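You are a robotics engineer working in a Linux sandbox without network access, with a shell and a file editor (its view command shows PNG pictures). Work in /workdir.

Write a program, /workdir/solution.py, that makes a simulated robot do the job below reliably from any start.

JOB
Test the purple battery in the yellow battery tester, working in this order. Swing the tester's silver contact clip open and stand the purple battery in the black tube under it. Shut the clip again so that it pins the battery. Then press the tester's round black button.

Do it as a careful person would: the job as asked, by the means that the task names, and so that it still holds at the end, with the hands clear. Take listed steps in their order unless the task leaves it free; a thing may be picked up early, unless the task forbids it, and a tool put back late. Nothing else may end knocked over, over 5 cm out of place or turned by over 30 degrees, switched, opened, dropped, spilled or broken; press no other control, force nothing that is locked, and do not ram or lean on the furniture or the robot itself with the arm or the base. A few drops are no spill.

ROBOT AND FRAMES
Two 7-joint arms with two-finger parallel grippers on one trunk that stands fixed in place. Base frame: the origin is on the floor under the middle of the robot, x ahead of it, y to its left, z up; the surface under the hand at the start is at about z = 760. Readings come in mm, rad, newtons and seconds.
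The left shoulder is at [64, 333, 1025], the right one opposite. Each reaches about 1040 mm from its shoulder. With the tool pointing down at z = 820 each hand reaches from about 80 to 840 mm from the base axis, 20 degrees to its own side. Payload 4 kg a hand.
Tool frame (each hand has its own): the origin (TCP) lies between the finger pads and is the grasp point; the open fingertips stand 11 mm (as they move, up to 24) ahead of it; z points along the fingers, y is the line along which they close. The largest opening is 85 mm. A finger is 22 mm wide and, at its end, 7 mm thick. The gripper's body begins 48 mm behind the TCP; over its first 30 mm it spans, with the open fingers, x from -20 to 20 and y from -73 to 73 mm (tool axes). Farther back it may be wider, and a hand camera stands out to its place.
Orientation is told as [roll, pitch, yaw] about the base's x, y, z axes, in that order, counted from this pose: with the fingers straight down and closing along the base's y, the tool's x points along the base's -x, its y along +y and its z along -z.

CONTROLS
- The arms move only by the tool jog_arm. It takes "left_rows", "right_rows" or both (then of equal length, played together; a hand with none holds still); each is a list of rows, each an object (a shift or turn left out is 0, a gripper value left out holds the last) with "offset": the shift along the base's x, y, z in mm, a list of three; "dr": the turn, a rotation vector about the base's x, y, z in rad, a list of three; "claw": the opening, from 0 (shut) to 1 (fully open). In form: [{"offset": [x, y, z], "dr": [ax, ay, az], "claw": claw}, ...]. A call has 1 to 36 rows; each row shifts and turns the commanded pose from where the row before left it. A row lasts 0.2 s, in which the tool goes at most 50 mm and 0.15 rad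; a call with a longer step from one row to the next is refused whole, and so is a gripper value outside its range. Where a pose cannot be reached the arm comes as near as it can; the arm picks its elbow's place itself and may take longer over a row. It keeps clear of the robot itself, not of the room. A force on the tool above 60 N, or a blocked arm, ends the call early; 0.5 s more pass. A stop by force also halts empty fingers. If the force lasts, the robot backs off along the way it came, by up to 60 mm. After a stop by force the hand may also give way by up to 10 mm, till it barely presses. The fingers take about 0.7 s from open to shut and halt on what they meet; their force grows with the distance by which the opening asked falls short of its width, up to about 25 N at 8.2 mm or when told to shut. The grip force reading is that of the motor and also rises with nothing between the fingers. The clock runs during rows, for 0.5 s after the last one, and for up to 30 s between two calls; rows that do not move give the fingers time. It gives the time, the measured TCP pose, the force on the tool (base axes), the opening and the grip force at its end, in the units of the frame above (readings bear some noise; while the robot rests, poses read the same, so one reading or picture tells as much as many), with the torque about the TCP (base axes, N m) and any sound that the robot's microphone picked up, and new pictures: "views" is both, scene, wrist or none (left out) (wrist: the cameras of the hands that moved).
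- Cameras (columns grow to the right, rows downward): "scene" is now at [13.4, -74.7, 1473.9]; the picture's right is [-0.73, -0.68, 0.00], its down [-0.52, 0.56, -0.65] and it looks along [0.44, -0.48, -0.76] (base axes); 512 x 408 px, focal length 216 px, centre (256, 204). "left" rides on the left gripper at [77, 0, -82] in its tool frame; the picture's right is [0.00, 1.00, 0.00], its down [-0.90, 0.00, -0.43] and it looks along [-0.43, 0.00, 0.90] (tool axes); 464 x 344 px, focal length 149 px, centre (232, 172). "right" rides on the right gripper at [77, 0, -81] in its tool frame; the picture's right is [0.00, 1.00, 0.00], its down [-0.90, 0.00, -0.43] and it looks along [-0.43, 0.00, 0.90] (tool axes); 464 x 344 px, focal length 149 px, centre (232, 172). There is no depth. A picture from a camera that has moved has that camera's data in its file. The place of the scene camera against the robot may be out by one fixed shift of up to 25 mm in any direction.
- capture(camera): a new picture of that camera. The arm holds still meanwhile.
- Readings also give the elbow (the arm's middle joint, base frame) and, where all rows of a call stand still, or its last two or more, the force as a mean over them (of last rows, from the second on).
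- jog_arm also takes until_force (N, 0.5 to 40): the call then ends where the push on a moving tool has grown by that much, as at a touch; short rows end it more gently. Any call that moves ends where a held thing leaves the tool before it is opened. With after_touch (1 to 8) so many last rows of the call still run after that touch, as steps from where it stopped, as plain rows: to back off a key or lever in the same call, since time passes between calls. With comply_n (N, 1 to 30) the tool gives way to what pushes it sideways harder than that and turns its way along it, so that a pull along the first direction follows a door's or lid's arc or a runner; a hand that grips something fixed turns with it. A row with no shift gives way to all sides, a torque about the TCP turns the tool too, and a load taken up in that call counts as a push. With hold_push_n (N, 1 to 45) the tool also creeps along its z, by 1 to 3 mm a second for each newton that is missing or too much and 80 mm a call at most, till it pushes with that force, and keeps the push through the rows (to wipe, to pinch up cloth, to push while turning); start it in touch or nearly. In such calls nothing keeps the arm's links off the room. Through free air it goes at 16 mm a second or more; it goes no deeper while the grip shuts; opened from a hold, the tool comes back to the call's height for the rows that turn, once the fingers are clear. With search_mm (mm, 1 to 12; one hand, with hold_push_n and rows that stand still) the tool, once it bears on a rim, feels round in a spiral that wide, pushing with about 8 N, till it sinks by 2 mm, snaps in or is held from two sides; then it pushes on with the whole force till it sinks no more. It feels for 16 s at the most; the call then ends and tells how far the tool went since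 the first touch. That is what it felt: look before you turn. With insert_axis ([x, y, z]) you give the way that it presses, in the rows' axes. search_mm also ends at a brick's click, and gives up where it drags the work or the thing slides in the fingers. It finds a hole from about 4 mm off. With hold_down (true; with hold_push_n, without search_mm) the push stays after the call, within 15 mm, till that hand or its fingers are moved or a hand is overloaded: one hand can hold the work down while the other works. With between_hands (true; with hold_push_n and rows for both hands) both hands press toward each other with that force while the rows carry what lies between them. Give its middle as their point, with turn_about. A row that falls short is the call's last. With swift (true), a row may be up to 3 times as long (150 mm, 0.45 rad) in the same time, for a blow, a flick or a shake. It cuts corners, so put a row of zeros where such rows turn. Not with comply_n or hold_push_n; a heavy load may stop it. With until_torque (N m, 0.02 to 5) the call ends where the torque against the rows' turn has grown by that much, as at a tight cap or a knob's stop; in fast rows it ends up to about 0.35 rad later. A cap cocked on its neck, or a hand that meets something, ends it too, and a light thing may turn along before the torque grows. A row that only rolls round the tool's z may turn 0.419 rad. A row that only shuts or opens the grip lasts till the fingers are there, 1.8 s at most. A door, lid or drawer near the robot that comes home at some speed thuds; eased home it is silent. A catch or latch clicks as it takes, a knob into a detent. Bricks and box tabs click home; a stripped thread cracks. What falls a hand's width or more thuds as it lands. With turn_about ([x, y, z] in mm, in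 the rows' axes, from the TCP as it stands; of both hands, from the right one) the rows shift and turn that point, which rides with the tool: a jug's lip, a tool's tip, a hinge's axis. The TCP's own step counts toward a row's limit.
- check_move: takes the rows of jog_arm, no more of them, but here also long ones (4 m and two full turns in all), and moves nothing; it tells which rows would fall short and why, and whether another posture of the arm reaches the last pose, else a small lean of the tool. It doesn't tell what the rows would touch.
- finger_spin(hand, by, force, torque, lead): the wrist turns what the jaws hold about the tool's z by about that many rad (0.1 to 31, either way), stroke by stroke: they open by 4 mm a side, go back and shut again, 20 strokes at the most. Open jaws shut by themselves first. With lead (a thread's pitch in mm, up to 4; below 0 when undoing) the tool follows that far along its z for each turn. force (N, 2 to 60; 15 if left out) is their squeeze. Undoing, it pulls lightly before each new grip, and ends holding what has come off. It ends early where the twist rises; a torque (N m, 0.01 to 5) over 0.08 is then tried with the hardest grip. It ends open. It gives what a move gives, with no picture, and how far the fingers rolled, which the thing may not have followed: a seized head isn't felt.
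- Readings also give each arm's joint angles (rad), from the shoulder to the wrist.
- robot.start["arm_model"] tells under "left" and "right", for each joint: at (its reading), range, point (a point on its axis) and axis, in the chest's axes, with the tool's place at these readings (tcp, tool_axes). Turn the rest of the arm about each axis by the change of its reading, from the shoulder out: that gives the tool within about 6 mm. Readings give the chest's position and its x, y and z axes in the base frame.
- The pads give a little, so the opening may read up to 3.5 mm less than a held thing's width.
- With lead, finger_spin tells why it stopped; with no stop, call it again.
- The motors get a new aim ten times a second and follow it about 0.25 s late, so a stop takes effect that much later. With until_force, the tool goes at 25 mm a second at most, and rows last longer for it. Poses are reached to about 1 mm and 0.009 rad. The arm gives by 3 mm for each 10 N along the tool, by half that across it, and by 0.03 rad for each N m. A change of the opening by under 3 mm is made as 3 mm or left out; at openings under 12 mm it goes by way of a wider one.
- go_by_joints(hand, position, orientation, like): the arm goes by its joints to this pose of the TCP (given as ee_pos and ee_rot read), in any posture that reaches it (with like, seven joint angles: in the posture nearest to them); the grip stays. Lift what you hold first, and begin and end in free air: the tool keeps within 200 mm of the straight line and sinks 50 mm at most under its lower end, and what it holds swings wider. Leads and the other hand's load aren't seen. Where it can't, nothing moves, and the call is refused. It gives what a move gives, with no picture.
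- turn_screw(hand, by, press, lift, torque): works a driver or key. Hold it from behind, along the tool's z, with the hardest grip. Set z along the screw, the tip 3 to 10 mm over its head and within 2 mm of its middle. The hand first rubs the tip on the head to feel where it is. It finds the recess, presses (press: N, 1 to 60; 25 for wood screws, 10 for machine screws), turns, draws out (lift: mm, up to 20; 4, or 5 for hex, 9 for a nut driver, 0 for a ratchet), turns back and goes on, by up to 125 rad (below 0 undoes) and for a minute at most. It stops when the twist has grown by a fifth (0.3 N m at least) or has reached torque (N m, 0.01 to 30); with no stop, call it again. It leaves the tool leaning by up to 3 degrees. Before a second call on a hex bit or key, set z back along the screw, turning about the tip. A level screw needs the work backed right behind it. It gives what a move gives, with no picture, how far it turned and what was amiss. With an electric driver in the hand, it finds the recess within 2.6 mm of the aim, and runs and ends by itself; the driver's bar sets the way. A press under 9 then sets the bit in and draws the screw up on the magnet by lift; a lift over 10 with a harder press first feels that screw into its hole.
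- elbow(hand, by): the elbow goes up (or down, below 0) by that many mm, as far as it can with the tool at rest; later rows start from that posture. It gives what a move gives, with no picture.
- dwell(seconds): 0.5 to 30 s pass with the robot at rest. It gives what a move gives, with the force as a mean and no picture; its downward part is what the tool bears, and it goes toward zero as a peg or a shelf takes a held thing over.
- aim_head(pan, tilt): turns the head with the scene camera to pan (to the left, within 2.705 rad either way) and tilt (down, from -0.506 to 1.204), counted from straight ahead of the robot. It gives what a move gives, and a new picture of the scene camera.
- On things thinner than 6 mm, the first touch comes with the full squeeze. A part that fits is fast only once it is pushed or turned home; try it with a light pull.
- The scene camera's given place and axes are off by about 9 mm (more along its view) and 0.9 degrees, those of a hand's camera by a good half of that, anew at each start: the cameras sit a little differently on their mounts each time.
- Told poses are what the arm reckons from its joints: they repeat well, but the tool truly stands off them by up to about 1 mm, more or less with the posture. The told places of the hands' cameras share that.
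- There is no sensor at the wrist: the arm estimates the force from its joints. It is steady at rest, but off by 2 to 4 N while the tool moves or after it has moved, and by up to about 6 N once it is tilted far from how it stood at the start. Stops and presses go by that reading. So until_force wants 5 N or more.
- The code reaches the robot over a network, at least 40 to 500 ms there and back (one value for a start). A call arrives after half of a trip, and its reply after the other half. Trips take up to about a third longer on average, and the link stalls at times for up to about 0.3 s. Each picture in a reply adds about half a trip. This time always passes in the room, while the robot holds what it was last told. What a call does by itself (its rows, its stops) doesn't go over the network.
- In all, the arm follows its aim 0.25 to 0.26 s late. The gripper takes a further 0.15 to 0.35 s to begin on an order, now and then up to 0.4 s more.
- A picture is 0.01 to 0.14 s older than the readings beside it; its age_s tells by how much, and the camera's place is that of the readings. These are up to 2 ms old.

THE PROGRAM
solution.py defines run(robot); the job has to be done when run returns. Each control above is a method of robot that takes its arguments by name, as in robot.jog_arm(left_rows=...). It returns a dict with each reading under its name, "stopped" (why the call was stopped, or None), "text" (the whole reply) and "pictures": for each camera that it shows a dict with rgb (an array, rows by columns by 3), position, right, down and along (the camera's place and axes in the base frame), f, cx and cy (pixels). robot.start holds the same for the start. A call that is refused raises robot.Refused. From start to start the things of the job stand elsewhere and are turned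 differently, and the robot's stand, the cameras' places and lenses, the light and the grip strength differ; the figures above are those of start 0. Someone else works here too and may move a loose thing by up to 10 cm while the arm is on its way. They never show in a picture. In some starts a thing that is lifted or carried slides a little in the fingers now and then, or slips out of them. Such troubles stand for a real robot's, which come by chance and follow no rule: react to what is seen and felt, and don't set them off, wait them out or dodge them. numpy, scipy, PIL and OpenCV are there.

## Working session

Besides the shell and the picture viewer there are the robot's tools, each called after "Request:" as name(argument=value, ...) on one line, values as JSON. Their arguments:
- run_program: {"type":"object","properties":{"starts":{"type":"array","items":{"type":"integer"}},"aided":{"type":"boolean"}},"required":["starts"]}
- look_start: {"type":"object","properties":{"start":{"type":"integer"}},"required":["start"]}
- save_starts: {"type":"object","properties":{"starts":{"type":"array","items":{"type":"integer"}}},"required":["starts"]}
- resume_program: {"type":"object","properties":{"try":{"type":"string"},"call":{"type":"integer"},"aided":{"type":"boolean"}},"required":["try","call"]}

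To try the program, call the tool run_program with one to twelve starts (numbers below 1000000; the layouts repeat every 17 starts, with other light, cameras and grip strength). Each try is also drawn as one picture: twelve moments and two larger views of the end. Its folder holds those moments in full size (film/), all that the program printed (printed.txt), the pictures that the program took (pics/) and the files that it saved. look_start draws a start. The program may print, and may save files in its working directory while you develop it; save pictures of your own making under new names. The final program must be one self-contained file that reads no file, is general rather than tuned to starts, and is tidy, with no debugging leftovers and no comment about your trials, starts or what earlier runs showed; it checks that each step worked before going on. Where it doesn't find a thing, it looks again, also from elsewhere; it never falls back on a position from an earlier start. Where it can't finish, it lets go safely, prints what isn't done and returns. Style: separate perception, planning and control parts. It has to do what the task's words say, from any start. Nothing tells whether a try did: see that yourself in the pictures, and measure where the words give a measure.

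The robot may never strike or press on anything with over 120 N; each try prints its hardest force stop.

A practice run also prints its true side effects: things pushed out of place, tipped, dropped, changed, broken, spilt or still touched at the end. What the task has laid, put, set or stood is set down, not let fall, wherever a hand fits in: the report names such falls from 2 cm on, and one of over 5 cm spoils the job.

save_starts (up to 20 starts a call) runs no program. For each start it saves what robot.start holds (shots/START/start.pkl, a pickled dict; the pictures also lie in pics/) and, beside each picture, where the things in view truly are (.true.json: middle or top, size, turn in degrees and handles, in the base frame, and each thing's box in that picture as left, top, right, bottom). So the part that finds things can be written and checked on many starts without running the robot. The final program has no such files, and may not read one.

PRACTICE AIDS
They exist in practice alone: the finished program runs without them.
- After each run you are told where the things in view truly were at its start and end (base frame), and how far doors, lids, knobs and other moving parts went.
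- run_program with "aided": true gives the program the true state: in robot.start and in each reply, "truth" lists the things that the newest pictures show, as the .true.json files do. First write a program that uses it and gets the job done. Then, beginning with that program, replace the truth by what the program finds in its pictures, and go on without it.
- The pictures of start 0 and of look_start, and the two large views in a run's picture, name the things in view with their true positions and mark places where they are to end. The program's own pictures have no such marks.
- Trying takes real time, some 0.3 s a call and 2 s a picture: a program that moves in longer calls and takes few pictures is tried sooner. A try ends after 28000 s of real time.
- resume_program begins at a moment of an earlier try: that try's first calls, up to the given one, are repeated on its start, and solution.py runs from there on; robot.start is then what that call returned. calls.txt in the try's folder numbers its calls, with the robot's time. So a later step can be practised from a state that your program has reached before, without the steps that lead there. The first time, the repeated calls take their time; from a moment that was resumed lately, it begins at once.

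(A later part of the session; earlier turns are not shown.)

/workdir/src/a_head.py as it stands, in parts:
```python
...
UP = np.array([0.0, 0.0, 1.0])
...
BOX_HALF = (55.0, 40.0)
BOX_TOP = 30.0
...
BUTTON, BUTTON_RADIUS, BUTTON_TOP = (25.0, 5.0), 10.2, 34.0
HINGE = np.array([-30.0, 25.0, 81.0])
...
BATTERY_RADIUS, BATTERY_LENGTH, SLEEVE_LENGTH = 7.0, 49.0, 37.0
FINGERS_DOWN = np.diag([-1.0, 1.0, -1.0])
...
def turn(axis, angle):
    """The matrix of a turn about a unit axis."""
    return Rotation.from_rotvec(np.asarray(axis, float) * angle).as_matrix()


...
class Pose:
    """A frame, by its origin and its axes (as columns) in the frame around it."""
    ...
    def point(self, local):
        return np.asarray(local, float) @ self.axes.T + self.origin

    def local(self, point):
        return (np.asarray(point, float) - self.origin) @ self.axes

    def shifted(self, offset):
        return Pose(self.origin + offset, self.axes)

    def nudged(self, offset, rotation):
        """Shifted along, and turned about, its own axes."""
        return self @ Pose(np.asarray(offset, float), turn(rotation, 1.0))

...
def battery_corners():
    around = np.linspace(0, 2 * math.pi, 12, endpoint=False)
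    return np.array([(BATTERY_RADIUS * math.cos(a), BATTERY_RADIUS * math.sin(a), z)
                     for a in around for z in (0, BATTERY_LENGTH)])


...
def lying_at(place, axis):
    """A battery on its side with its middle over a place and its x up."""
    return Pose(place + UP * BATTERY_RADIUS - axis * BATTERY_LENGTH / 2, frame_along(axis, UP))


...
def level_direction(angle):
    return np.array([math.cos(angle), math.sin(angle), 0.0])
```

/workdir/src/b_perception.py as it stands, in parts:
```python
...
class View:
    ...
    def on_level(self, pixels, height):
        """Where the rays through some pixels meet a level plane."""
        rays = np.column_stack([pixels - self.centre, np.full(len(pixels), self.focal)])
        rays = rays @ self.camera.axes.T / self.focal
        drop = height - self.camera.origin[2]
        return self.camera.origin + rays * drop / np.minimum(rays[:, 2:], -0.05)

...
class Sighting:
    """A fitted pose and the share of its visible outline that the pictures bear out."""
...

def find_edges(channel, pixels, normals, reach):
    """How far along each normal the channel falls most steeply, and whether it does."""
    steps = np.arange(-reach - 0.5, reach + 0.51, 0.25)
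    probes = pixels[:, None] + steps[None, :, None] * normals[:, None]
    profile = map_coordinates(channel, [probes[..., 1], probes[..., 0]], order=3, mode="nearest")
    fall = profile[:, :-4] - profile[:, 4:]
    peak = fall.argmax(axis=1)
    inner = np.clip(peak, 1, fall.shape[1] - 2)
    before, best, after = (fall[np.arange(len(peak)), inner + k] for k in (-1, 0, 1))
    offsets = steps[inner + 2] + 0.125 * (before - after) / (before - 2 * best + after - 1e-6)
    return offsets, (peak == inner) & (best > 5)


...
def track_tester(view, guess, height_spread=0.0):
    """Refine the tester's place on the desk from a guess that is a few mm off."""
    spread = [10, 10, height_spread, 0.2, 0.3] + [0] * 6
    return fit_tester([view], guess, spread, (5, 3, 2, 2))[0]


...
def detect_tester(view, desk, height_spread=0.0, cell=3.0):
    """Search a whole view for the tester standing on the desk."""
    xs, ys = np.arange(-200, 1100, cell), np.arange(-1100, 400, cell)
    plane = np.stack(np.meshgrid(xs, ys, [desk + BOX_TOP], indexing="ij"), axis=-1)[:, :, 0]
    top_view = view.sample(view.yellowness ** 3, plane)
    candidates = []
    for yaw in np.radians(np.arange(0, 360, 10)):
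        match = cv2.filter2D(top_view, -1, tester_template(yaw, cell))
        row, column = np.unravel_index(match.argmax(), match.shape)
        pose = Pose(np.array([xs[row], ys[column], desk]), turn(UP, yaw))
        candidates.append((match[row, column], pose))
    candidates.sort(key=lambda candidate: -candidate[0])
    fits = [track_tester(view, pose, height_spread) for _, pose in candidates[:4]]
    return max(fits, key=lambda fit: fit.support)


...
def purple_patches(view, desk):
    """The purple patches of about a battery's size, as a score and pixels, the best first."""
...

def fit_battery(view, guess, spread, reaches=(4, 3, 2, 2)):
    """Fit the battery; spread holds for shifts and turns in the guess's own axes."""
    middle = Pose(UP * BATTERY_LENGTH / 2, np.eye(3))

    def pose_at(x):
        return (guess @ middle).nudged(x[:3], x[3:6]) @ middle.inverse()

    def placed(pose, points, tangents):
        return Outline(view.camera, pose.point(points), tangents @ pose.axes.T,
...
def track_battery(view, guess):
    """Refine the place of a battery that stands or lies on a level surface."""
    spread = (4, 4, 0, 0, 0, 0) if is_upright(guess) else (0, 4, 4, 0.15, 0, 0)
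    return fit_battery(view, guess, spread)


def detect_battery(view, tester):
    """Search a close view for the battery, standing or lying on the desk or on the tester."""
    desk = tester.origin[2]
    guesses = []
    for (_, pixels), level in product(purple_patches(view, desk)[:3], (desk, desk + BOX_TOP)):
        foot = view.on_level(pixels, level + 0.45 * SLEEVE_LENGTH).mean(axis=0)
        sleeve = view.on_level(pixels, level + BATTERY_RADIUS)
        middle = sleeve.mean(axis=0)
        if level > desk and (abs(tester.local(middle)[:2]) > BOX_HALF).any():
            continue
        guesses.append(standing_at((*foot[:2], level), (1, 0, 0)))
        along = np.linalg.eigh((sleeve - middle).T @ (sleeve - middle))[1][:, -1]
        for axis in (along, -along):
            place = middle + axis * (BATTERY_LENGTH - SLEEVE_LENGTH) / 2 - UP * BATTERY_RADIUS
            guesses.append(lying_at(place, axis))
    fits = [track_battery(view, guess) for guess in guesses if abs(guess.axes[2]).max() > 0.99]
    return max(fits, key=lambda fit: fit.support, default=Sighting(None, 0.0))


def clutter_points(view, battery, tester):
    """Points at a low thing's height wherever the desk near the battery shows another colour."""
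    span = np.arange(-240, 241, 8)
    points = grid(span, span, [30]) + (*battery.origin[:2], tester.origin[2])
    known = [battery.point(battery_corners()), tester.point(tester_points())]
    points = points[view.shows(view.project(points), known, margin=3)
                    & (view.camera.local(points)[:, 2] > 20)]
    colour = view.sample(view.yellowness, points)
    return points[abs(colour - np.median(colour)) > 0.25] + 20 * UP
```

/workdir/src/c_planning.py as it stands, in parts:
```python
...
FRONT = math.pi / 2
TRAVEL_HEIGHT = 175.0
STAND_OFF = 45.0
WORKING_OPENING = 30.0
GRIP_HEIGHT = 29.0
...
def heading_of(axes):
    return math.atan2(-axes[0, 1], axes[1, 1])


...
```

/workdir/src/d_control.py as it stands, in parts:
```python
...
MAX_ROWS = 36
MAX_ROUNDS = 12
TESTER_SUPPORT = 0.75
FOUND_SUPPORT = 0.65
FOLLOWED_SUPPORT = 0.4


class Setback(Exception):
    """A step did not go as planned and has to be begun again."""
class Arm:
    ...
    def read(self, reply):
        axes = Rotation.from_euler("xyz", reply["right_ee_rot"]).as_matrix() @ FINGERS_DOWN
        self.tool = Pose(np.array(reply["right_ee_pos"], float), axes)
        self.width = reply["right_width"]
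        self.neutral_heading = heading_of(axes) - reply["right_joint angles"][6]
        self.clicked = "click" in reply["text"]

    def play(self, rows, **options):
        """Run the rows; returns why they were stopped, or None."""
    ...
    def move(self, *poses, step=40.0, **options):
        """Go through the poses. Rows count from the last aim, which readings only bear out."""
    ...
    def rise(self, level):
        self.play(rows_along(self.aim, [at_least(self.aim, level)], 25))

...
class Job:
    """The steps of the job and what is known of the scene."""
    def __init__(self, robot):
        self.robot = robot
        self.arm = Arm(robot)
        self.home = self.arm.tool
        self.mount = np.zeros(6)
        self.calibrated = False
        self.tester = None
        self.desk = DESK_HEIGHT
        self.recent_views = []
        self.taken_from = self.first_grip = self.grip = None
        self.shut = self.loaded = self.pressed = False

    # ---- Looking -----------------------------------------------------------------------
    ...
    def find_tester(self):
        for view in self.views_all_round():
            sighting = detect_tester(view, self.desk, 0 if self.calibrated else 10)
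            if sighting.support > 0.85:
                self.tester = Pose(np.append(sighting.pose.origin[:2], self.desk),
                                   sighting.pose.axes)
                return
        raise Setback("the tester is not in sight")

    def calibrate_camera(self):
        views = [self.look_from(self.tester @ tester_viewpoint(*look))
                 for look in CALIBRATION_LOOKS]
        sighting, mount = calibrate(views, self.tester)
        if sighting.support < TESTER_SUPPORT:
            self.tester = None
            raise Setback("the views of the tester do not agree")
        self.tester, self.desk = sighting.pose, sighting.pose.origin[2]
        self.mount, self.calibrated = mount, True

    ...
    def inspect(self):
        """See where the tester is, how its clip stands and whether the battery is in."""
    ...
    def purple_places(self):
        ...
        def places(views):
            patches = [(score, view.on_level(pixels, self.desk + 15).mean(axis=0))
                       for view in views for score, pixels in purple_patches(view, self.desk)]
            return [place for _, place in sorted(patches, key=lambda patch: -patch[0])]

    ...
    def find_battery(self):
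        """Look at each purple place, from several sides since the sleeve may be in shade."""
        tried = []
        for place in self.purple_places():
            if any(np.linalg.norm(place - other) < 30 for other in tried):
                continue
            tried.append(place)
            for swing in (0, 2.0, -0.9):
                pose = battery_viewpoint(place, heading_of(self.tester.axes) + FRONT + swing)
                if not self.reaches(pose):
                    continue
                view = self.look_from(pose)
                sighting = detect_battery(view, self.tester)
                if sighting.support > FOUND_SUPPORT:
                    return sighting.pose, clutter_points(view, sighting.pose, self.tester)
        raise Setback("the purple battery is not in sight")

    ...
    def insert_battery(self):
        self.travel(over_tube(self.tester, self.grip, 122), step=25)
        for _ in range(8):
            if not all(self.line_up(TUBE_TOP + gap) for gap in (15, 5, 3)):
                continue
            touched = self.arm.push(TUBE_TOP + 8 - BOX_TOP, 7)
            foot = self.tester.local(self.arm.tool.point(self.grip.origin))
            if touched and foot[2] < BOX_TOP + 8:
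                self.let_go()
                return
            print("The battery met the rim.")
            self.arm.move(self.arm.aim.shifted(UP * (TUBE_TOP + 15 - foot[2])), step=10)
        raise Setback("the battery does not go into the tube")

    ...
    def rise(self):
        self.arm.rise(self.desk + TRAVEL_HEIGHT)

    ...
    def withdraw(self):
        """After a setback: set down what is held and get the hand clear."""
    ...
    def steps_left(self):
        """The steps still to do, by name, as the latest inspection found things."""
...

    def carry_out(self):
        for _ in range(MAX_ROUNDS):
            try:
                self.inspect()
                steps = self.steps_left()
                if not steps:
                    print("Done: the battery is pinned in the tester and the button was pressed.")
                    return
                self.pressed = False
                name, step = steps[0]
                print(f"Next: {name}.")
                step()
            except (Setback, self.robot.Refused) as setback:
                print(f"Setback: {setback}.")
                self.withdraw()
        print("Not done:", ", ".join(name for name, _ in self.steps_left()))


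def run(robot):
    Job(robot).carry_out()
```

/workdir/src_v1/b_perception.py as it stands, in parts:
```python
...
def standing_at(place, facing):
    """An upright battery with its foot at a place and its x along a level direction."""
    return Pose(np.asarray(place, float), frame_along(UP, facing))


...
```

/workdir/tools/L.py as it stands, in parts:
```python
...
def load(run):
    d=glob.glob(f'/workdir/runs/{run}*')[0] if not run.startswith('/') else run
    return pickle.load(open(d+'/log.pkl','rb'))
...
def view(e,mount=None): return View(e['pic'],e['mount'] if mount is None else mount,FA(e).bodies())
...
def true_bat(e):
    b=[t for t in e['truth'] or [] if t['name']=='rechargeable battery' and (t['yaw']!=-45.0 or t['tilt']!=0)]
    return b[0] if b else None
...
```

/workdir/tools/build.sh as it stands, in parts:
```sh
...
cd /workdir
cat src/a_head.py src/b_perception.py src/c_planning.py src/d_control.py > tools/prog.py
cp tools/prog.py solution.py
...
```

```bash
cd /workdir && cat tools/L.py tools/t4.py; ls; ls runs 2>/dev/null | tail -30; nproc
```

```text
import sys,pickle,glob;sys.path.insert(0,'/workdir/tools')
from prog import *
import prog
np.set_printoptions(suppress=True,precision=2,linewidth=200)
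def load(run):
    d=glob.glob(f'/workdir/runs/{run}*')[0] if not run.startswith('/') else run
    return pickle.load(open(d+'/log.pkl','rb'))
class FA(Arm):
    def __init__(s,e): s.tool=Pose(*e['tool']); s.width=e['width']
def view(e,mount=None): return View(e['pic'],e['mount'] if mount is None else mount,FA(e).bodies())
def true_tester(e):
    t=[t for t in e['truth'] or [] if t['name']=='battery tester']
    return Pose(np.array([*t[0]['centre'][:2],760.]),turn(UP,math.radians(t[0]['yaw']))) if t else None
def true_bat(e):
    b=[t for t in e['truth'] or [] if t['name']=='rechargeable battery' and (t['yaw']!=-45.0 or t['tilt']!=0)]
    return b[0] if b else None
def tile(e,label='',sc=1.0,at=None,half=None,draw=None,blockers=False):
    v=view(e); im=np.ascontiguousarray(e['pic']['rgb'][:,:,::-1])
    if at is None: M=np.array([[sc,0,(sc-1)/2],[0,sc,(sc-1)/2]]); size=(int(im.shape[1]*sc),int(im.shape[0]*sc))
    else:
        c=v.project(np.asarray(at,float)); S=int(2*half*sc); M=np.array([[sc,0,S/2-sc*c[0]],[0,sc,S/2-sc*c[1]]]); size=(S,S)
    im=cv2.warpAffine(im,M,size,flags=cv2.INTER_CUBIC)
    f=lambda P:(v.project(P)@M[:,:2].T+M[:,2])
    if blockers:
        for b in v.blockers: cv2.polylines(im,[cv2.convexHull(f(b).astype(np.int32))],True,(0,255,0),1)
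    if draw is not None:
        for q in f(draw): cv2.circle(im,(int(round(q[0])),int(round(q[1]))),1,(255,255,0),-1)
    cv2.putText(im,label,(4,16),0,0.5,(0,255,0),2); return im
def sheet(ims,cols,name='out/sheet.png'):
    ims=list(ims)
    while len(ims)%cols: ims.append(np.zeros_like(ims[0]))
    cv2.imwrite('/workdir/'+name,np.vstack([np.hstack(ims[i:i+cols]) for i in range(0,len(ims),cols)]))
def short(t): return '/'.join(x[:9] for x in t.split('/')[:3])
if __name__=='__main__':
    L,C=load(sys.argv[1]); idx=eval(sys.argv[2]); cols=int(sys.argv[3]); sc=float(sys.argv[4])
    sheet([tile(L[i],f'{i} '+short(L[i]['tag']),sc,blockers=len(sys.argv)>5) for i in idx if i<len(L)],cols)
import sys,re;sys.path.insert(0,'/workdir/tools')
from L import *
rng=np.random.default_rng(0)
true=[];false=[];det=[];wrong=[];tsup={};held=[]
for d in sorted(sum((glob.glob(f'/workdir/runs/{a}*') for a in sys.argv[1:]),[])):
    L,C=load(d); n=int(d.split('start')[-1])%17
    s=pickle.load(open(f'/workdir/shots/{n}/start.pkl','rb'))
    fb=[e for e in L if 'follow_battery' in e['tag']]
    G=standing_at((*fb[-1]['tool'][0][:2],fb[-1]['desk']),(1,0,0)); g0=None
    for i,e in enumerate(L):
        v=view(e); t=e['tag']
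        if 'follow_battery' in t:
            true.append((track_battery(v,G).support,d[-8:],i))
            for k in range(4):
                a=rng.uniform(0,6.3); false.append(track_battery(v,G.shifted(level_direction(a)*rng.uniform(16,50))).support)
        if 'find_battery' in t:
            T=Pose(*e['tester']); f=detect_battery(v,T); det.append((f.support,bool(f.pose and is_upright(f.pose)),f.pose and round(float(np.linalg.norm(f.pose.origin-G.origin)),1)))
        if 'look_at' in t and i>len(L)-12:
            f=detect_battery(v,Pose(*e['tester'])); wrong.append((f.support,d[-8:],i,f.pose and Pose(*e['tester']).local(f.pose.origin).round()))
        if 'approach' in t or 'line_up' in t:
            if e['grip']:
                g0=g0 or e['grip']; f=fit_battery(v,Pose(*e['tool'])@Pose(*g0),(.7,.7,4,0,.02,0)); held.append(f.support); v.blockers.append(f.pose.point(battery_corners()))
            tsup.setdefault(t.split('/')[0][:4],[]).append(track_tester(v,Pose(*e['tester'])).support)
print('true',[(round(a,2),b,c) for a,b,c in sorted(true)[:5]]); print('false',np.sort(false)[-6:],len(false))
print('det',sorted(det,key=lambda x:x[0])[:4],'max err',max(x[2] for x in det),all(x[1] for x in det)); print('wrong',[(round(w[0],2),*w[1:]) for w in sorted(wrong,key=lambda x:-x[0])[:5]])
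print('held',np.sort(held)[:5]); print({k:np.sort(v)[:4] for k,v in tsup.items()})
out
pics
runs
shots
solution.py
src
src_v0
src_v1
start0
tools
005_start0
006_start0
006_start5
006_start9
007_start1
007_start12
009_start5
010_start5
011_start1
011_start2
011_start3
011_start4
011_start6
011_start7
012_start10
012_start11
012_start12
012_start13
012_start14
012_start15
012_start16
012_start8
013_start100
013_start101
013_start102
013_start103
013_start104
013_start105
013_start106
013_start107
2
```

```bash
cd /workdir && export OMP_NUM_THREADS=1 OPENBLAS_NUM_THREADS=1 && cat > tools/t5.py <<'EOF'
import sys;sys.path.insert(0,'/workdir/tools')
from L import *
rng=np.random.default_rng(1)
bad=[];good={};det=[]
for d in sorted(sum((glob.glob(f'/workdir/runs/{a}*') for a in sys.argv[1:]),[])):
    L,C=load(d)
    for i,e in enumerate(L):
        t=e['tag']
        if not('approach' in t or 'line_up' in t) or e['tester'] is None: continue
        v=view(e)
        if e['grip']: v.blockers.append((Pose(*e['tool'])@Pose(*e['grip'])).point(battery_corners()))
        T=track_tester(v,Pose(*e['tester'])); good.setdefault(t.split('/')[0][:4],[]).append((round(T.support,2),d[-8:],i))
        for k in range(3):
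            r=rng.choice([4,7,10,15,25,50]); G=T.pose.nudged(level_direction(rng.uniform(0,6.3))*r,UP*rng.normal()*0.1)
            f=track_tester(v,G); err=max(np.linalg.norm(f.pose.point(p)-T.pose.point(p)) for p in (HINGE,(*BUTTON,30)))
            if err>1.5: bad.append((round(f.support,2),round(err,1),int(r),t.split('/')[0][:4],d[-8:],i))
print(len(bad)); 
for b in sorted(bad,reverse=True)[:14]: print(b)
for k,v in good.items(): print(k,sorted(v)[:4])
EOF
time python tools/t5.py 013
```

```text
162
(np.float64(0.92), np.float64(3.4), 15, 'shut', 'start102', 22)
(np.float64(0.78), np.float64(2.4), 15, 'shut', 'start100', 21)
(np.float64(0.72), np.float64(12.6), 10, 'pres', 'start106', 34)
(np.float64(0.72), np.float64(12.6), 7, 'pres', 'start106', 34)
(np.float64(0.69), np.float64(15.0), 7, 'pres', 'start105', 28)
(np.float64(0.68), np.float64(11.1), 10, 'load', 'start103', 17)
(np.float64(0.56), np.float64(15.6), 25, 'shut', 'start100', 21)
(np.float64(0.54), np.float64(56.1), 50, 'shut', 'start100', 22)
(np.float64(0.54), np.float64(17.6), 15, 'open', 'start105', 7)
(np.float64(0.52), np.float64(23.9), 25, 'open', 'start107', 7)
(np.float64(0.51), np.float64(13.2), 10, 'open', 'start101', 8)
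(np.float64(0.48), np.float64(12.5), 15, 'load', 'start107', 41)
(np.float64(0.47), np.float64(55.4), 50, 'shut', 'start101', 21)
(np.float64(0.4), np.float64(36.4), 50, 'pres', 'start105', 30)
open [(np.float64(0.95), 'start103', 9), (np.float64(0.95), 'start105', 8), (np.float64(0.96), 'start102', 7), (np.float64(0.96), 'start102', 8)]
load [(np.float64(0.95), 'start103', 18), (np.float64(0.96), 'start102', 17), (np.float64(0.96), 'start107', 41), (np.float64(0.96), 'start107', 42)]
shut [(np.float64(0.86), 'start107', 46), (np.float64(0.89), 'start105', 23), (np.float64(0.9), 'start103', 23), (np.float64(0.91), 'start101', 23)]
pres [(np.float64(0.94), 'start102', 30), (np.float64(0.94), 'start102', 31), (np.float64(0.94), 'start103', 30), (np.float64(0.95), 'start103', 28)]
real	0m12.941s
user	0m12.766s
sys	0m0.121s
```

```bash
cd /workdir && cp -r src src_v2 && python - <<'EOF'
import re
p='src/b_perception.py'; s=open(p).read()
old=s[s.index('def detect_battery('):s.index('def clutter_points(')]
new='''def detect_battery(view, tester, near):
    """Search round a place for the battery, standing or lying on the desk or on the tester."""
    desk = tester.origin[2]
    patches = [pixels for _, pixels in purple_patches(view, desk)
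               if np.linalg.norm(patch_place(view, pixels, desk) - near) < 140]
    guesses = []
    for pixels, level in product(patches[:3], (desk, desk + BOX_TOP)):
        foot = patch_place(view, pixels, level)
        if level > desk and (abs(tester.local(foot)[:2]) > np.add(BOX_HALF, 10)).any():
            continue
        guesses.append(standing_at((*foot[:2], level), (1, 0, 0)))
        sleeve = view.on_level(pixels, level + BATTERY_RADIUS)
        middle = sleeve.mean(axis=0)
        along = np.linalg.svd(sleeve[:, :2] - middle[:2])[2][0]
        for axis in (np.append(along, 0), np.append(-along, 0)):
            place = middle + axis * (BATTERY_LENGTH - SLEEVE_LENGTH) / 2 - UP * BATTERY_RADIUS
            guesses.append(lying_at(place, axis))
    return best_of(track_battery(view, guess) for guess in guesses)


'''
s=s.replace(old,new)
s=s.replace('''def fit_battery(view, guess''','''def patch_place(view, pixels, level):
    """Where a purple patch is, if it is the sleeve of a battery standing on a level."""
    return view.on_level(pixels, level + 0.45 * SLEEVE_LENGTH).mean(axis=0)


def fit_battery(view, guess''')
s=s.replace('''    fits = [track_tester(view, pose, height_spread) for _, pose in candidates[:4]]
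    return max(fits, key=lambda fit: fit.support)
''','''    return best_of(track_tester(view, pose, height_spread) for _, pose in candidates[:4])
''')
s=s.replace('''def find_edges(channel''','''def best_of(sightings):
    return max(sightings, key=lambda sighting: sighting.support, default=Sighting(None, 0.0))


def find_edges(channel''')
open(p,'w').write(s)

p='src/d_control.py'; s=open(p).read()
s=s.replace('''MAX_ROUNDS = 12
TESTER_SUPPORT = 0.75
FOUND_SUPPORT = 0.65
FOLLOWED_SUPPORT = 0.4
''','''MAX_ROUNDS = 24

# How much of a thing's outline a picture must bear out, to find it and to keep track of it.
TESTER_FOUND, TESTER_FOLLOWED = 0.85, 0.65
BATTERY_FOUND, BATTERY_FOLLOWED = 0.72, 0.4
''')
s=s.replace("if sighting.support > 0.85:","if sighting.support > TESTER_FOUND:")
s=s.replace('''        if sighting.support < TESTER_SUPPORT:
            self.tester = None
            raise Setback("the views''','''        if sighting.support < TESTER_FOLLOWED:
            self.tester = None
            raise Setback("the views''')
s=s.replace('''        if sighting.support < TESTER_SUPPORT:
            sighting = detect_tester(view, self.desk)
        if sighting.support < TESTER_SUPPORT:
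''','''        if sighting.support < TESTER_FOUND:
            sighting = best_of([sighting, detect_tester(view, self.desk)])
        if sighting.support < TESTER_FOLLOWED:
''')
s=s.replace("FOUND_SUPPORT","BATTERY_FOUND").replace("FOLLOWED_SUPPORT","BATTERY_FOLLOWED")
s=s.replace("detect_battery(view, self.tester)","detect_battery(view, self.tester, place)")
s=s.replace("patches = [(score, view.on_level(pixels, self.desk + 15).mean(axis=0))","patches = [(score, patch_place(view, pixels, self.desk))")
s=s.replace('''            print("The battery met the rim.")\n''','')
s=s.replace('''        self.shut = self.loaded = self.pressed = False
''','''        self.shut, self.loaded, self.pressed = True, False, False
''')
old=s[s.index('    def carry_out(self):'):s.index('def run(robot)')]
new='''    def carry_out(self):
        """Inspect, do the first step that is left, and so on till none is."""
        for rounds_left in reversed(range(MAX_ROUNDS)):
            try:
                self.inspect()
                if not (self.steps_left() and rounds_left):
                    break
                name, step = self.steps_left()[0]
                print(f"Next: {name}.")
                self.pressed = False
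                step()
            except (Setback, self.robot.Refused) as setback:
                print(f"Setback: {setback}.")
                self.withdraw()
        self.arm.rise(self.desk + PARKING_HEIGHT)
        undone = ", ".join(name for name, _ in self.steps_left())
        print(f"Not done: {undone}." if undone else "Done: the battery is pinned and tested.")


'''
s=s.replace(old,new)
open(p,'w').write(s)
p='src/c_planning.py'; s=open(p).read()
s=s.replace("TRAVEL_HEIGHT = 175.0\nSTAND_OFF = 45.0\n","TRAVEL_HEIGHT = 175.0\nPARKING_HEIGHT = 260.0\n")
open(p,'w').write(s)
EOF
grep -n "STAND_OFF\|TESTER_SUPPORT" src/*.py
cat > tools/f_drop.py <<'EOF'

# ---- fault injection: let the battery go after the first pick
_ins=Job.insert_battery
_state={'n':0}
def _f_insert(self):
    _state['n']+=1
    if _state['n']==1:
        rng=np.random.default_rng(int(abs(self.taken_from.origin[0]*1000))%100000)
        h=rng.uniform(15,70); tilt=rng.uniform(0.25,0.45); a=rng.uniform(0,6.28)
        print('INJECT drop',round(h),round(tilt,2),round(a,2))
        P=self.arm.aim.shifted(UP*h)
        self.arm.move(P,Pose(P.origin+UP*5,turn(level_direction(a),tilt)@P.axes),step=20)
        self.arm.play([{"claw":0.6},{},{},{},{},{"offset":[0,0,40]},{"claw":0},{},{},{}])
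    return _ins(self)
Job.insert_battery=_f_insert
EOF
tools/build.sh dev tools/f_drop.py
```

```text
(no output)
```

Request:
run_program(starts=[0,1,2,3], aided=true)

```text
start 0: the program ran to its end; ended at 210 s after 145 calls; force stops 0; side effects: none; picture: runs/014_start0/film.png
truly, at the start (base frame, mm): tester contact clip middle [414.0, -484.0, 840.0], turned to -0.0 degrees (shut 0.0, open 100.0); rechargeable battery middle [497.0, -304.0, 785.0], turned 16.0 degrees; tester well top [415.0, -483.0, 790.0], turned -45.0 degrees; test button middle [449.0, -527.0, 791.0], slid to -0.0 (shut 0.0, open 2.0); battery tester middle [428.0, -512.0, 799.0], turned -45.0 degrees; rechargeable battery middle [244.0, -527.0, 785.0], turned -45.0 degrees; play button middle [548.0, -760.0, 803.0], slid to -0.0 (shut 0.0, open 2.0); erase button middle [521.0, -787.0, 803.0], slid to -0.0 (shut 0.0, open 2.0); blunt pencil middle [654.0, -443.0, 764.0], turned -135.0 degrees; blunt pencil middle [667.0, -456.0, 764.0], turned -135.0 degrees; blunt pencil middle [680.0, -469.0, 764.0], turned -135.0 degrees; answering machine middle [580.0, -763.0, 781.0], turned -135.0 degrees; blunt pencil middle [692.0, -481.0, 764.0], turned -135.0 degrees; fuses drawer middle [775.0, -798.0, 1099.0], slid to 0.0 (shut 0.0, open 125.0); coins drawer middle [681.0, -892.0, 1099.0], slid to 0.0 (shut 0.0, open 125.0); stapler arm middle [242.0, -778.0, 801.0], turned to -0.0 degrees (shut 0.0, open 9.0)
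truly, at the end (base frame, mm): tester contact clip middle [414.0, -484.0, 841.0], turned to 3.8 degrees (shut 0.0, open 100.0); rechargeable battery middle [414.0, -483.0, 815.0], turned -142.0 degrees; tester well top [415.0, -483.0, 790.0], turned -44.0 degrees; test button middle [450.0, -527.0, 791.0], slid to -0.0 (shut 0.0, open 2.0); battery tester middle [428.0, -513.0, 799.0], turned -44.0 degrees; rechargeable battery middle [244.0, -527.0, 785.0], turned -45.0 degrees; play button middle [548.0, -760.0, 803.0], slid to -0.0 (shut 0.0, open 2.0); erase button middle [521.0, -787.0, 803.0], slid to -0.0 (shut 0.0, open 2.0); blunt pencil middle [654.0, -443.0, 764.0], turned -135.0 degrees; answering machine middle [580.0, -763.0, 781.0], turned -135.0 degrees; blunt pencil middle [667.0, -456.0, 764.0], turned -135.0 degrees; blunt pencil middle [680.0, -469.0, 764.0], turned -135.0 degrees; blunt pencil middle [692.0, -481.0, 764.0], turned -135.0 degrees
truly, parts that move: tester contact clip turns from 0 (shut) to 100 (open) degrees: -0 at the start, -0 to 100 on the way, 3.8 at the end; test button slides from 0 (shut) to 2 (open) mm: -0 at the start, -0 to 2.5 on the way, -0 at the end; play button slides from 0 (shut) to 2 (open) mm: -0 at the start, -0 to -0 on the way, -0 at the end; erase button slides from 0 (shut) to 2 (open) mm: -0 at the start, -0 to -0 on the way, -0 at the end; fuses drawer slides from 0 (shut) to 125 (open) mm: 0 at the start, 0 to 0 on the way, 0 at the end; coins drawer slides from 0 (shut) to 125 (open) mm: 0 at the start, 0 to 0 on the way, 0 at the end; stapler arm turns from 0 (shut) to 9 (open) degrees: -0 at the start, -0 to -0 on the way, -0 at the end; shavings drawer slides from 0 (shut) to 50 (open) mm: 0 at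 the start, 0 to 0 on the way, 0 at the end
Next: open the clip.
Next: stand the battery in the tube.
INJECT drop 60 0.39 5.35
Setback: the battery slipped out.
Next: stand the battery in the tube.
Next: stand the battery in the tube.
Next: shut the clip.
Next: press the button.
Done: the battery is pinned and tested.

start 1: the program ran to its end; ended at 175 s after 120 calls; force stops 0; side effects: none; picture: runs/014_start1/film.png
truly, at the start (base frame, mm): tester contact clip middle [448.0, -584.0, 840.0], turned to -0.0 degrees (shut 0.0, open 100.0); rechargeable battery middle [415.0, -394.0, 785.0], turned -111.0 degrees; tester well top [449.0, -583.0, 790.0], turned -45.0 degrees; test button middle [483.0, -627.0, 791.0], slid to -0.0 (shut 0.0, open 2.0); battery tester middle [462.0, -613.0, 799.0], turned -45.0 degrees; rechargeable battery middle [278.0, -627.0, 785.0], turned -45.0 degrees; rechargeable battery middle [767.0, -279.0, 785.0], turned -45.0 degrees; rechargeable battery middle [799.0, -247.0, 785.0], turned -45.0 degrees; blunt pencil middle [654.0, -443.0, 764.0], turned -135.0 degrees; blunt pencil middle [667.0, -456.0, 764.0], turned -135.0 degrees; blunt pencil middle [680.0, -469.0, 764.0], turned -135.0 degrees; blunt pencil middle [692.0, -481.0, 764.0], turned -135.0 degrees; play button middle [548.0, -760.0, 803.0], slid to -0.0 (shut 0.0, open 2.0); erase button middle [521.0, -787.0, 803.0], slid to -0.0 (shut 0.0, open 2.0); answering machine middle [580.0, -763.0, 781.0], turned -135.0 degrees; stapler arm middle [242.0, -778.0, 801.0], turned to -0.0 degrees (shut 0.0, open 9.0)
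truly, at the end (base frame, mm): tester contact clip middle [448.0, -585.0, 841.0], turned to 3.8 degrees (shut 0.0, open 100.0); rechargeable battery middle [449.0, -584.0, 815.0], turned -100.0 degrees; tester well top [449.0, -584.0, 790.0], turned -43.0 degrees; test button middle [485.0, -627.0, 791.0], slid to -0.0 (shut 0.0, open 2.0); battery tester middle [463.0, -613.0, 799.0], turned -43.0 degrees; play button middle [548.0, -760.0, 803.0], slid to -0.0 (shut 0.0, open 2.0); erase button middle [521.0, -787.0, 803.0], slid to -0.0 (shut 0.0, open 2.0); rechargeable battery middle [278.0, -627.0, 785.0], turned -45.0 degrees; answering machine middle [580.0, -763.0, 781.0], turned -135.0 degrees; coins drawer middle [681.0, -892.0, 1099.0], slid to 0.0 (shut 0.0, open 125.0); rechargeable battery middle [767.0, -279.0, 785.0], turned -45.0 degrees; rechargeable battery middle [799.0, -247.0, 785.0], turned -45.0 degrees; fuses drawer middle [775.0, -798.0, 1099.0], slid to 0.0 (shut 0.0, open 125.0); blunt pencil middle [654.0, -443.0, 764.0], turned -135.0 degrees; blunt pencil middle [667.0, -456.0, 764.0], turned -135.0 degrees; buttons drawer middle [587.0, -986.0, 1099.0], slid to 0.0 (shut 0.0, open 125.0)
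truly, parts that move: tester contact clip turns from 0 (shut) to 100 (open) degrees: -0 at the start, -0 to 100 on the way, 3.8 at the end; test button slides from 0 (shut) to 2 (open) mm: -0 at the start, -0 to 2.5 on the way, -0 at the end; play button slides from 0 (shut) to 2 (open) mm: -0 at the start, -0 to -0 on the way, -0 at the end; erase button slides from 0 (shut) to 2 (open) mm: -0 at the start, -0 to -0 on the way, -0 at the end; stapler arm turns from 0 (shut) to 9 (open) degrees: -0 at the start, -0 to -0 on the way, -0 at the end; shavings drawer slides from 0 (shut) to 50 (open) mm: 0 at the start, 0 to 0 on the way, 0 at the end; coins drawer slides from 0 (shut) to 125 (open) mm: 0 at the start, 0 to 0 on the way, 0 at the end; fuses drawer slides from 0 (shut) to 125 (open) mm: 0 at the start, 0 to 0 on the way, 0 at the end
Next: open the clip.
Next: stand the battery in the tube.
INJECT drop 19 0.35 2.86
Setback: the battery slipped out.
Next: stand the battery in the tube.
Next: shut the clip.
Next: press the button.
Done: the battery is pinned and tested.

start 2: the program ran to its end; ended at 205 s after 145 calls; force stops 0; side effects: none; picture: runs/014_start2/film.png
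truly, at the start (base frame, mm): tester contact clip middle [487.0, -475.0, 840.0], turned to -0.0 degrees (shut 0.0, open 100.0); rechargeable battery middle [535.0, -325.0, 785.0], turned 63.0 degrees; tester well top [488.0, -474.0, 790.0], turned -45.0 degrees; test button middle [522.0, -518.0, 791.0], slid to -0.0 (shut 0.0, open 2.0); battery tester middle [501.0, -503.0, 799.0], turned -45.0 degrees; rechargeable battery middle [317.0, -518.0, 785.0], turned -45.0 degrees; play button middle [513.0, -725.0, 803.0], slid to -0.0 (shut 0.0, open 2.0); blunt pencil middle [619.0, -408.0, 764.0], turned -135.0 degrees; erase button middle [486.0, -752.0, 803.0], slid to -0.0 (shut 0.0, open 2.0); blunt pencil middle [631.0, -421.0, 764.0], turned -135.0 degrees; blunt pencil middle [644.0, -433.0, 764.0], turned -135.0 degrees; blunt pencil middle [657.0, -446.0, 764.0], turned -135.0 degrees; answering machine middle [544.0, -728.0, 781.0], turned -135.0 degrees; fuses drawer middle [740.0, -763.0, 1099.0], slid to 0.0 (shut 0.0, open 125.0); coins drawer middle [646.0, -857.0, 1099.0], slid to 0.0 (shut 0.0, open 125.0); keys drawer middle [834.0, -669.0, 1099.0], slid to 0.0 (shut 0.0, open 125.0)
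truly, at the end (base frame, mm): tester contact clip middle [487.0, -475.0, 841.0], turned to 3.9 degrees (shut 0.0, open 100.0); rechargeable battery middle [488.0, -473.0, 815.0], turned -86.0 degrees; tester well top [488.0, -474.0, 790.0], turned -45.0 degrees; test button middle [522.0, -518.0, 791.0], slid to -0.0 (shut 0.0, open 2.0); battery tester middle [501.0, -504.0, 799.0], turned -45.0 degrees; rechargeable battery middle [317.0, -518.0, 785.0], turned -45.0 degrees; play button middle [513.0, -725.0, 803.0], slid to -0.0 (shut 0.0, open 2.0); blunt pencil middle [619.0, -408.0, 764.0], turned -135.0 degrees; blunt pencil middle [631.0, -421.0, 764.0], turned -135.0 degrees; blunt pencil middle [644.0, -433.0, 764.0], turned -135.0 degrees; answering machine middle [544.0, -728.0, 781.0], turned -135.0 degrees; blunt pencil middle [657.0, -446.0, 764.0], turned -135.0 degrees; fuses drawer middle [740.0, -763.0, 1099.0], slid to 0.0 (shut 0.0, open 125.0); coins drawer middle [646.0, -857.0, 1099.0], slid to 0.0 (shut 0.0, open 125.0); keys drawer middle [834.0, -669.0, 1099.0], slid to 0.0 (shut 0.0, open 125.0); electric pencil sharpener middle [813.0, -460.0, 810.0], turned -135.0 degrees
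truly, parts that move: tester contact clip turns from 0 (shut) to 100 (open) degrees: -0 at the start, -0 to 100 on the way, 3.9 at the end; test button slides from 0 (shut) to 2 (open) mm: -0 at the start, -0 to 2.5 on the way, -0 at the end; play button slides from 0 (shut) to 2 (open) mm: -0 at the start, -0 to -0 on the way, -0 at the end; erase button slides from 0 (shut) to 2 (open) mm: -0 at the start, -0 to -0 on the way, -0 at the end; fuses drawer slides from 0 (shut) to 125 (open) mm: 0 at the start, 0 to 0 on the way, 0 at the end; coins drawer slides from 0 (shut) to 125 (open) mm: 0 at the start, 0 to 0 on the way, 0 at the end; keys drawer slides from 0 (shut) to 125 (open) mm: 0 at the start, 0 to 0 on the way, 0 at the end; shavings drawer slides from 0 (shut) to 50 (open) mm: 0 at the start, 0 to 0 on the way, 0 at the end
Next: open the clip.
Next: stand the battery in the tube.
INJECT drop 30 0.29 4.65
Setback: the battery slipped out.
Next: stand the battery in the tube.
Next: stand the battery in the tube.
Next: shut the clip.
Next: press the button.
Done: the battery is pinned and tested.

start 3: the program ran to its end; ended at 267 s after 200 calls; force stops 0; side effects: none; picture: runs/014_start3/film.png
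truly, at the start (base frame, mm): tester contact clip middle [509.0, -524.0, 840.0], turned to -0.0 degrees (shut 0.0, open 100.0); rechargeable battery middle [448.0, -577.0, 785.0], turned 139.0 degrees; tester well top [510.0, -523.0, 790.0], turned -45.0 degrees; test button middle [544.0, -566.0, 791.0], slid to -0.0 (shut 0.0, open 2.0); rechargeable battery middle [339.0, -566.0, 785.0], turned -45.0 degrees; battery tester middle [523.0, -552.0, 799.0], turned -45.0 degrees; play button middle [548.0, -760.0, 803.0], slid to -0.0 (shut 0.0, open 2.0); erase button middle [521.0, -787.0, 803.0], slid to -0.0 (shut 0.0, open 2.0); stapler arm middle [242.0, -778.0, 801.0], turned to -0.0 degrees (shut 0.0, open 9.0); answering machine middle [580.0, -764.0, 781.0], turned -135.0 degrees; stapler middle [240.0, -778.0, 776.0], turned -25.0 degrees; coins drawer middle [681.0, -892.0, 1099.0], slid to 0.0 (shut 0.0, open 125.0); buttons drawer middle [587.0, -986.0, 1099.0], slid to 0.0 (shut 0.0, open 125.0); fuses drawer middle [775.0, -798.0, 1099.0], slid to 0.0 (shut 0.0, open 125.0); blunt pencil middle [654.0, -443.0, 764.0], turned -135.0 degrees; blunt pencil middle [667.0, -456.0, 764.0], turned -135.0 degrees
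truly, at the end (base frame, mm): tester contact clip middle [519.0, -513.0, 856.0], turned to 100.0 degrees (shut 0.0, open 100.0); rechargeable battery middle [447.0, -628.0, 767.0], turned 139.0 degrees; tester well top [509.0, -523.0, 790.0], turned -43.0 degrees; test button middle [545.0, -566.0, 791.0], slid to -0.0 (shut 0.0, open 2.0); battery tester middle [523.0, -552.0, 799.0], turned -43.0 degrees; rechargeable battery middle [339.0, -566.0, 785.0], turned -45.0 degrees; answering machine middle [580.0, -764.0, 781.0], turned -135.0 degrees; blunt pencil middle [654.0, -443.0, 764.0], turned -135.0 degrees; blunt pencil middle [667.0, -456.0, 764.0], turned -135.0 degrees; blunt pencil middle [680.0, -469.0, 764.0], turned -135.0 degrees; blunt pencil middle [692.0, -482.0, 764.0], turned -135.0 degrees; stapler arm middle [242.0, -778.0, 801.0], turned to -0.0 degrees (shut 0.0, open 9.0); stapler middle [240.0, -778.0, 776.0], turned -25.0 degrees; coins drawer middle [681.0, -892.0, 1099.0], slid to 0.0 (shut 0.0, open 125.0); fuses drawer middle [775.0, -798.0, 1099.0], slid to 0.0 (shut 0.0, open 125.0); desk calendar middle [516.0, -983.0, 825.0], turned -145.0 degrees
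truly, parts that move: tester contact clip turns from 0 (shut) to 100 (open) degrees: -0 at the start, -0 to 100 on the way, 100 at the end; test button slides from 0 (shut) to 2 (open) mm: -0 at the start, -0 to -0 on the way, -0 at the end; play button slides from 0 (shut) to 2 (open) mm: -0 at the start, -0 to -0 on the way, -0 at the end; erase button slides from 0 (shut) to 2 (open) mm: -0 at the start, -0 to -0 on the way, -0 at the end; stapler arm turns from 0 (shut) to 9 (open) degrees: -0 at the start, -0 to -0 on the way, -0 at the end; coins drawer slides from 0 (shut) to 125 (open) mm: 0 at the start, 0 to 0 on the way, 0 at the end; buttons drawer slides from 0 (shut) to 125 (open) mm: 0 at the start, 0 to 0 on the way, 0 at the end; fuses drawer slides from 0 (shut) to 125 (open) mm: 0 at the start, 0 to 0 on the way, 0 at the end
Next: open the clip.
Next: stand the battery in the tube.
INJECT drop 24 0.41 3.88
Setback: the battery slipped out.
Next: stand the battery in the tube.
Next: stand the battery in the tube.
Setback: the battery cannot be made out in the hand.
Setback: a pose is out of reach.
Setback: a pose is out of reach.
Setback: a pose is out of reach.
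Setback: a pose is out of reach.
Setback: a pose is out of reach.
Setback: a pose is out of reach.
Setback: a pose is out of reach.
Setback: a pose is out of reach.
Setback: a pose is out of reach.
Setback: a pose is out of reach.
Setback: a pose is out of reach.
Setback: a pose is out of reach.
Setback: a pose is out of reach.
Setback: a pose is out of reach.
Setback: a pose is out of reach.
Setback: a pose is out of reach.
Setback: a pose is out of reach.
Setback: a pose is out of reach.
Setback: a pose is out of reach.
Setback: a pose is out of reach.
Not done: stand the battery in the tube, shut the clip, press the button.
```

```bash
cd /workdir && export OMP_NUM_THREADS=1 OPENBLAS_NUM_THREADS=1 && cat > tools/calls.py <<'EOF'
import sys;sys.path.insert(0,'/workdir/tools')
from L import *
L,C=load(sys.argv[1]); a,b=int(sys.argv[2]),int(sys.argv[3])
for i,c in enumerate(C):
    if a<=i<b:
        ax=Rotation.from_euler("xyz",c["right_ee_rot"]).as_matrix()@FINGERS_DOWN
        print(i,'/'.join(x[:7] for x in c['tag'].split('/'))[-42:],np.array(c['right_ee_pos']).round(),'h%d'%math.degrees(heading_of(ax)),'t%d'%math.degrees(math.asin(ax[2,0])),'w%.0f'%c['right_width'],np.array(c['right_joint angles']).round(1),len(c.get('rows',[])),(c.get('stopped') or '')[:30],'SHORT' if 'short' in c['text'] else '')
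        for k,e in enumerate(L):
            if e['calls']==i+1: print('    look',k,e['tag'][-30:],true_bat(e) and (np.round(true_bat(e)['centre']),true_bat(e)['yaw'],true_bat(e)['tilt']))
EOF
python tools/calls.py 014_start3 34 68
```

```text
34 load_ba/take/travel/travel/move [ 483. -633.  882.] h116 t0 w85 [-0.6  0.7  0.   1.5 -0.   1.  -0.5] 13  
35 load_ba/take/set_ope [ 483. -633.  882.] h116 t0 w30 [-0.6  0.6  0.   1.5 -0.   1.  -0.5] 0  
    look 20 ad_battery/take/follow_battery (array([ 479., -623.,  767.]), -155.0, 90)
36 load_ba/take/move [ 482. -636.  820.] h115 t0 w30 [-0.6  0.7  0.   1.5 -0.   0.9 -0.5] 13  
    look 21 ad_battery/take/follow_battery (array([ 479., -623.,  767.]), -155.0, 90)
37 load_ba/take/move [ 483. -637.  787.] h116 t0 w30 [-0.6  0.8  0.   1.6 -0.   0.8 -0.5] 7  
    look 22 ad_battery/take/follow_battery (array([ 479., -623.,  767.]), -155.0, 90)
38 load_ba/take/set_ope [ 483. -637.  788.] h116 t0 w14 [-0.6  0.8  0.   1.6 -0.   0.8 -0.5] 0  
39 load_ba/set_dow/travel/travel/move [ 440. -644.  803.] h49 t0 w14 [-0.5  0.7  0.3  1.7 -0.3  0.8 -1.4] 25  
40 load_ba/set_dow/push [ 440. -644.  788.] h49 t0 w14 [-0.5  0.8  0.3  1.7 -0.3  0.7 -1.4] 13 stopped in row 12 (right hand) 
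41 load_ba/set_dow/let_go/set_ope [ 440. -644.  788.] h49 t0 w30 [-0.5  0.8  0.3  1.7 -0.3  0.7 -1.4] 0  
42 load_ba/set_dow/let_go/rise/rise [ 439. -643.  937.] h49 t0 w30 [-0.5  0.5  0.3  1.5 -0.2  1.1 -1.4] 6  
43 inspect/set_ope [ 439. -644.  936.] h49 t0 w85 [-0.5  0.5  0.3  1.5 -0.2  1.1 -1.4] 0  
44 inspect/look_at/look_fr/travel/travel/move [ 565. -499.  898.] h47 t40 w85 [ 0.2  1.   0.5  1.   0.1  1.6 -2.1] 7  
    look 23 spect/look_at_tester/look_from (array([ 448., -631.,  767.]), 139.0, 90)
45 inspect/look_at/look_fr/travel/travel/move [ 497. -575.  906.] h48 t-15 w85 [-0.5  0.6  0.2  1.6 -0.4  1.  -1.3] 10  
    look 24 spect/look_at_tester/look_from (array([ 448., -631.,  767.]), 139.0, 90)
46 load_ba/find_ba/look_fr/travel/travel/move [ 421. -661.  926.] h47 t0 w85 [-0.5  0.5  0.4  1.5 -0.2  1.1 -1.4] 5  
    look 25 battery/find_battery/look_from (array([ 448., -631.,  767.]), 139.0, 90)
47 load_ba/take/travel/travel/move [ 429. -651.  881.] h-129 t49 w85 [-1.6  1.  -0.8  1.4 -0.2  1.2  2. ] 30  
48 load_ba/take/set_ope [ 429. -651.  882.] h-129 t50 w30 [-1.6  1.  -0.8  1.4 -0.2  1.1  2. ] 0  
    look 26 ad_battery/take/follow_battery (array([ 448., -631.,  767.]), 139.0, 90)
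49 load_ba/take/move [ 429. -652.  819.] h-130 t50 w30 [-1.6  1.1 -0.7  1.5 -0.2  1.   2. ] 13  
    look 27 ad_battery/take/follow_battery (array([ 448., -631.,  767.]), 139.0, 90)
50 load_ba/take/move [ 430. -651.  787.] h-130 t50 w30 [-1.5  1.2 -0.7  1.5 -0.2  1.   2.1] 7  
    look 28 ad_battery/take/follow_battery (array([ 448., -631.,  767.]), 139.0, 90)
51 load_ba/take/set_ope [ 430. -651.  787.] h-130 t50 w14 [-1.5  1.2 -0.7  1.5 -0.2  1.   2.1] 0  
52 load_ba/_f_inse/insert_/travel/travel/move [ 498. -538.  936.] h48 t-39 w14 [-1.6  1.2 -1.5  1.7 -2.5 -1.   0.9] 0  
53 load_ba/_f_inse/insert_/travel/travel/move [ 497. -538.  935.] h48 t-39 w14 [-1.6  1.2 -1.5  1.7 -2.5 -1.   0.9] 37  
    look 29 sert_battery/<genexpr>/line_up (array([ 510., -522.,  909.]), -82.0, 1)
54 ad_ba/_f_inse/insert_/<genexp/line_up/move [ 498. -539.  880.] h47 t-39 w14 [-1.6  1.3 -1.5  1.7 -2.4 -0.9  0.9] 6  
    look 30 sert_battery/<genexpr>/line_up (array([ 511., -524.,  853.]), -82.0, 1)
55 withdra/set_dow/travel/travel/move [ 430. -649.  859.] h-130 t49 w14 [-1.7  1.3 -1.3  1.5 -2.7 -1.1 -1.6] 0  
56 withdra/set_dow/travel/travel/move [ 430. -649.  801.] h-130 t49 w14 [-1.7  1.4 -1.2  1.5 -2.7 -1.1 -1.6] 39  
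57 withdra/set_dow/push [ 430. -649.  787.] h-130 t49 w14 [-1.7  1.4 -1.2  1.5 -2.7 -1.1 -1.6] 13 stopped in row 11 (right hand) 
58 withdra/set_dow/let_go/set_ope [ 430. -649.  787.] h-130 t49 w30 [-1.7  1.4 -1.2  1.5 -2.7 -1.1 -1.6] 0  
59 withdra/set_dow/let_go/rise/rise [ 430. -649.  937.] h-130 t49 w30 [-1.7  1.3 -1.4  1.4 -2.7 -1.2 -1.7] 6  
60 withdra/let_go/set_ope [ 430. -649.  936.] h-130 t49 w42 [-1.7  1.3 -1.4  1.4 -2.7 -1.2 -1.7] 0  
61 withdra/let_go/rise/rise [ 430. -649.  936.] h-130 t49 w42 [-1.7  1.3 -1.4  1.4 -2.7 -1.2 -1.7] 1  
62 inspect/set_ope [ 430. -648.  936.] h-130 t49 w85 [-1.7  1.3 -1.4  1.4 -2.7 -1.2 -1.7] 0  
63 inspect/look_at/look_fr/travel/travel/move [ 471. -605.  936.] h-76 t49 w85 [-1.   1.3 -0.9  0.7 -2.9 -2.1 -0.9] 27  SHORT
64 inspect/look_at/look_fr/travel/travel/move [ 471. -605.  936.] h-76 t49 w85 [-1.   1.2 -0.9  0.6 -3.  -2.1 -0.9] 17  SHORT
65 withdra/let_go/set_ope [ 471. -605.  936.] h-76 t49 w85 [-1.   1.2 -0.9  0.6 -3.  -2.1 -0.9] 0  
66 withdra/let_go/rise/rise [ 471. -605.  936.] h-76 t49 w85 [-1.   1.2 -0.9  0.6 -3.  -2.1 -0.9] 1  
67 inspect/set_ope [ 471. -605.  936.] h-76 t49 w85 [-1.   1.2 -0.9  0.6 -3.  -2.1 -0.9] 0  
```

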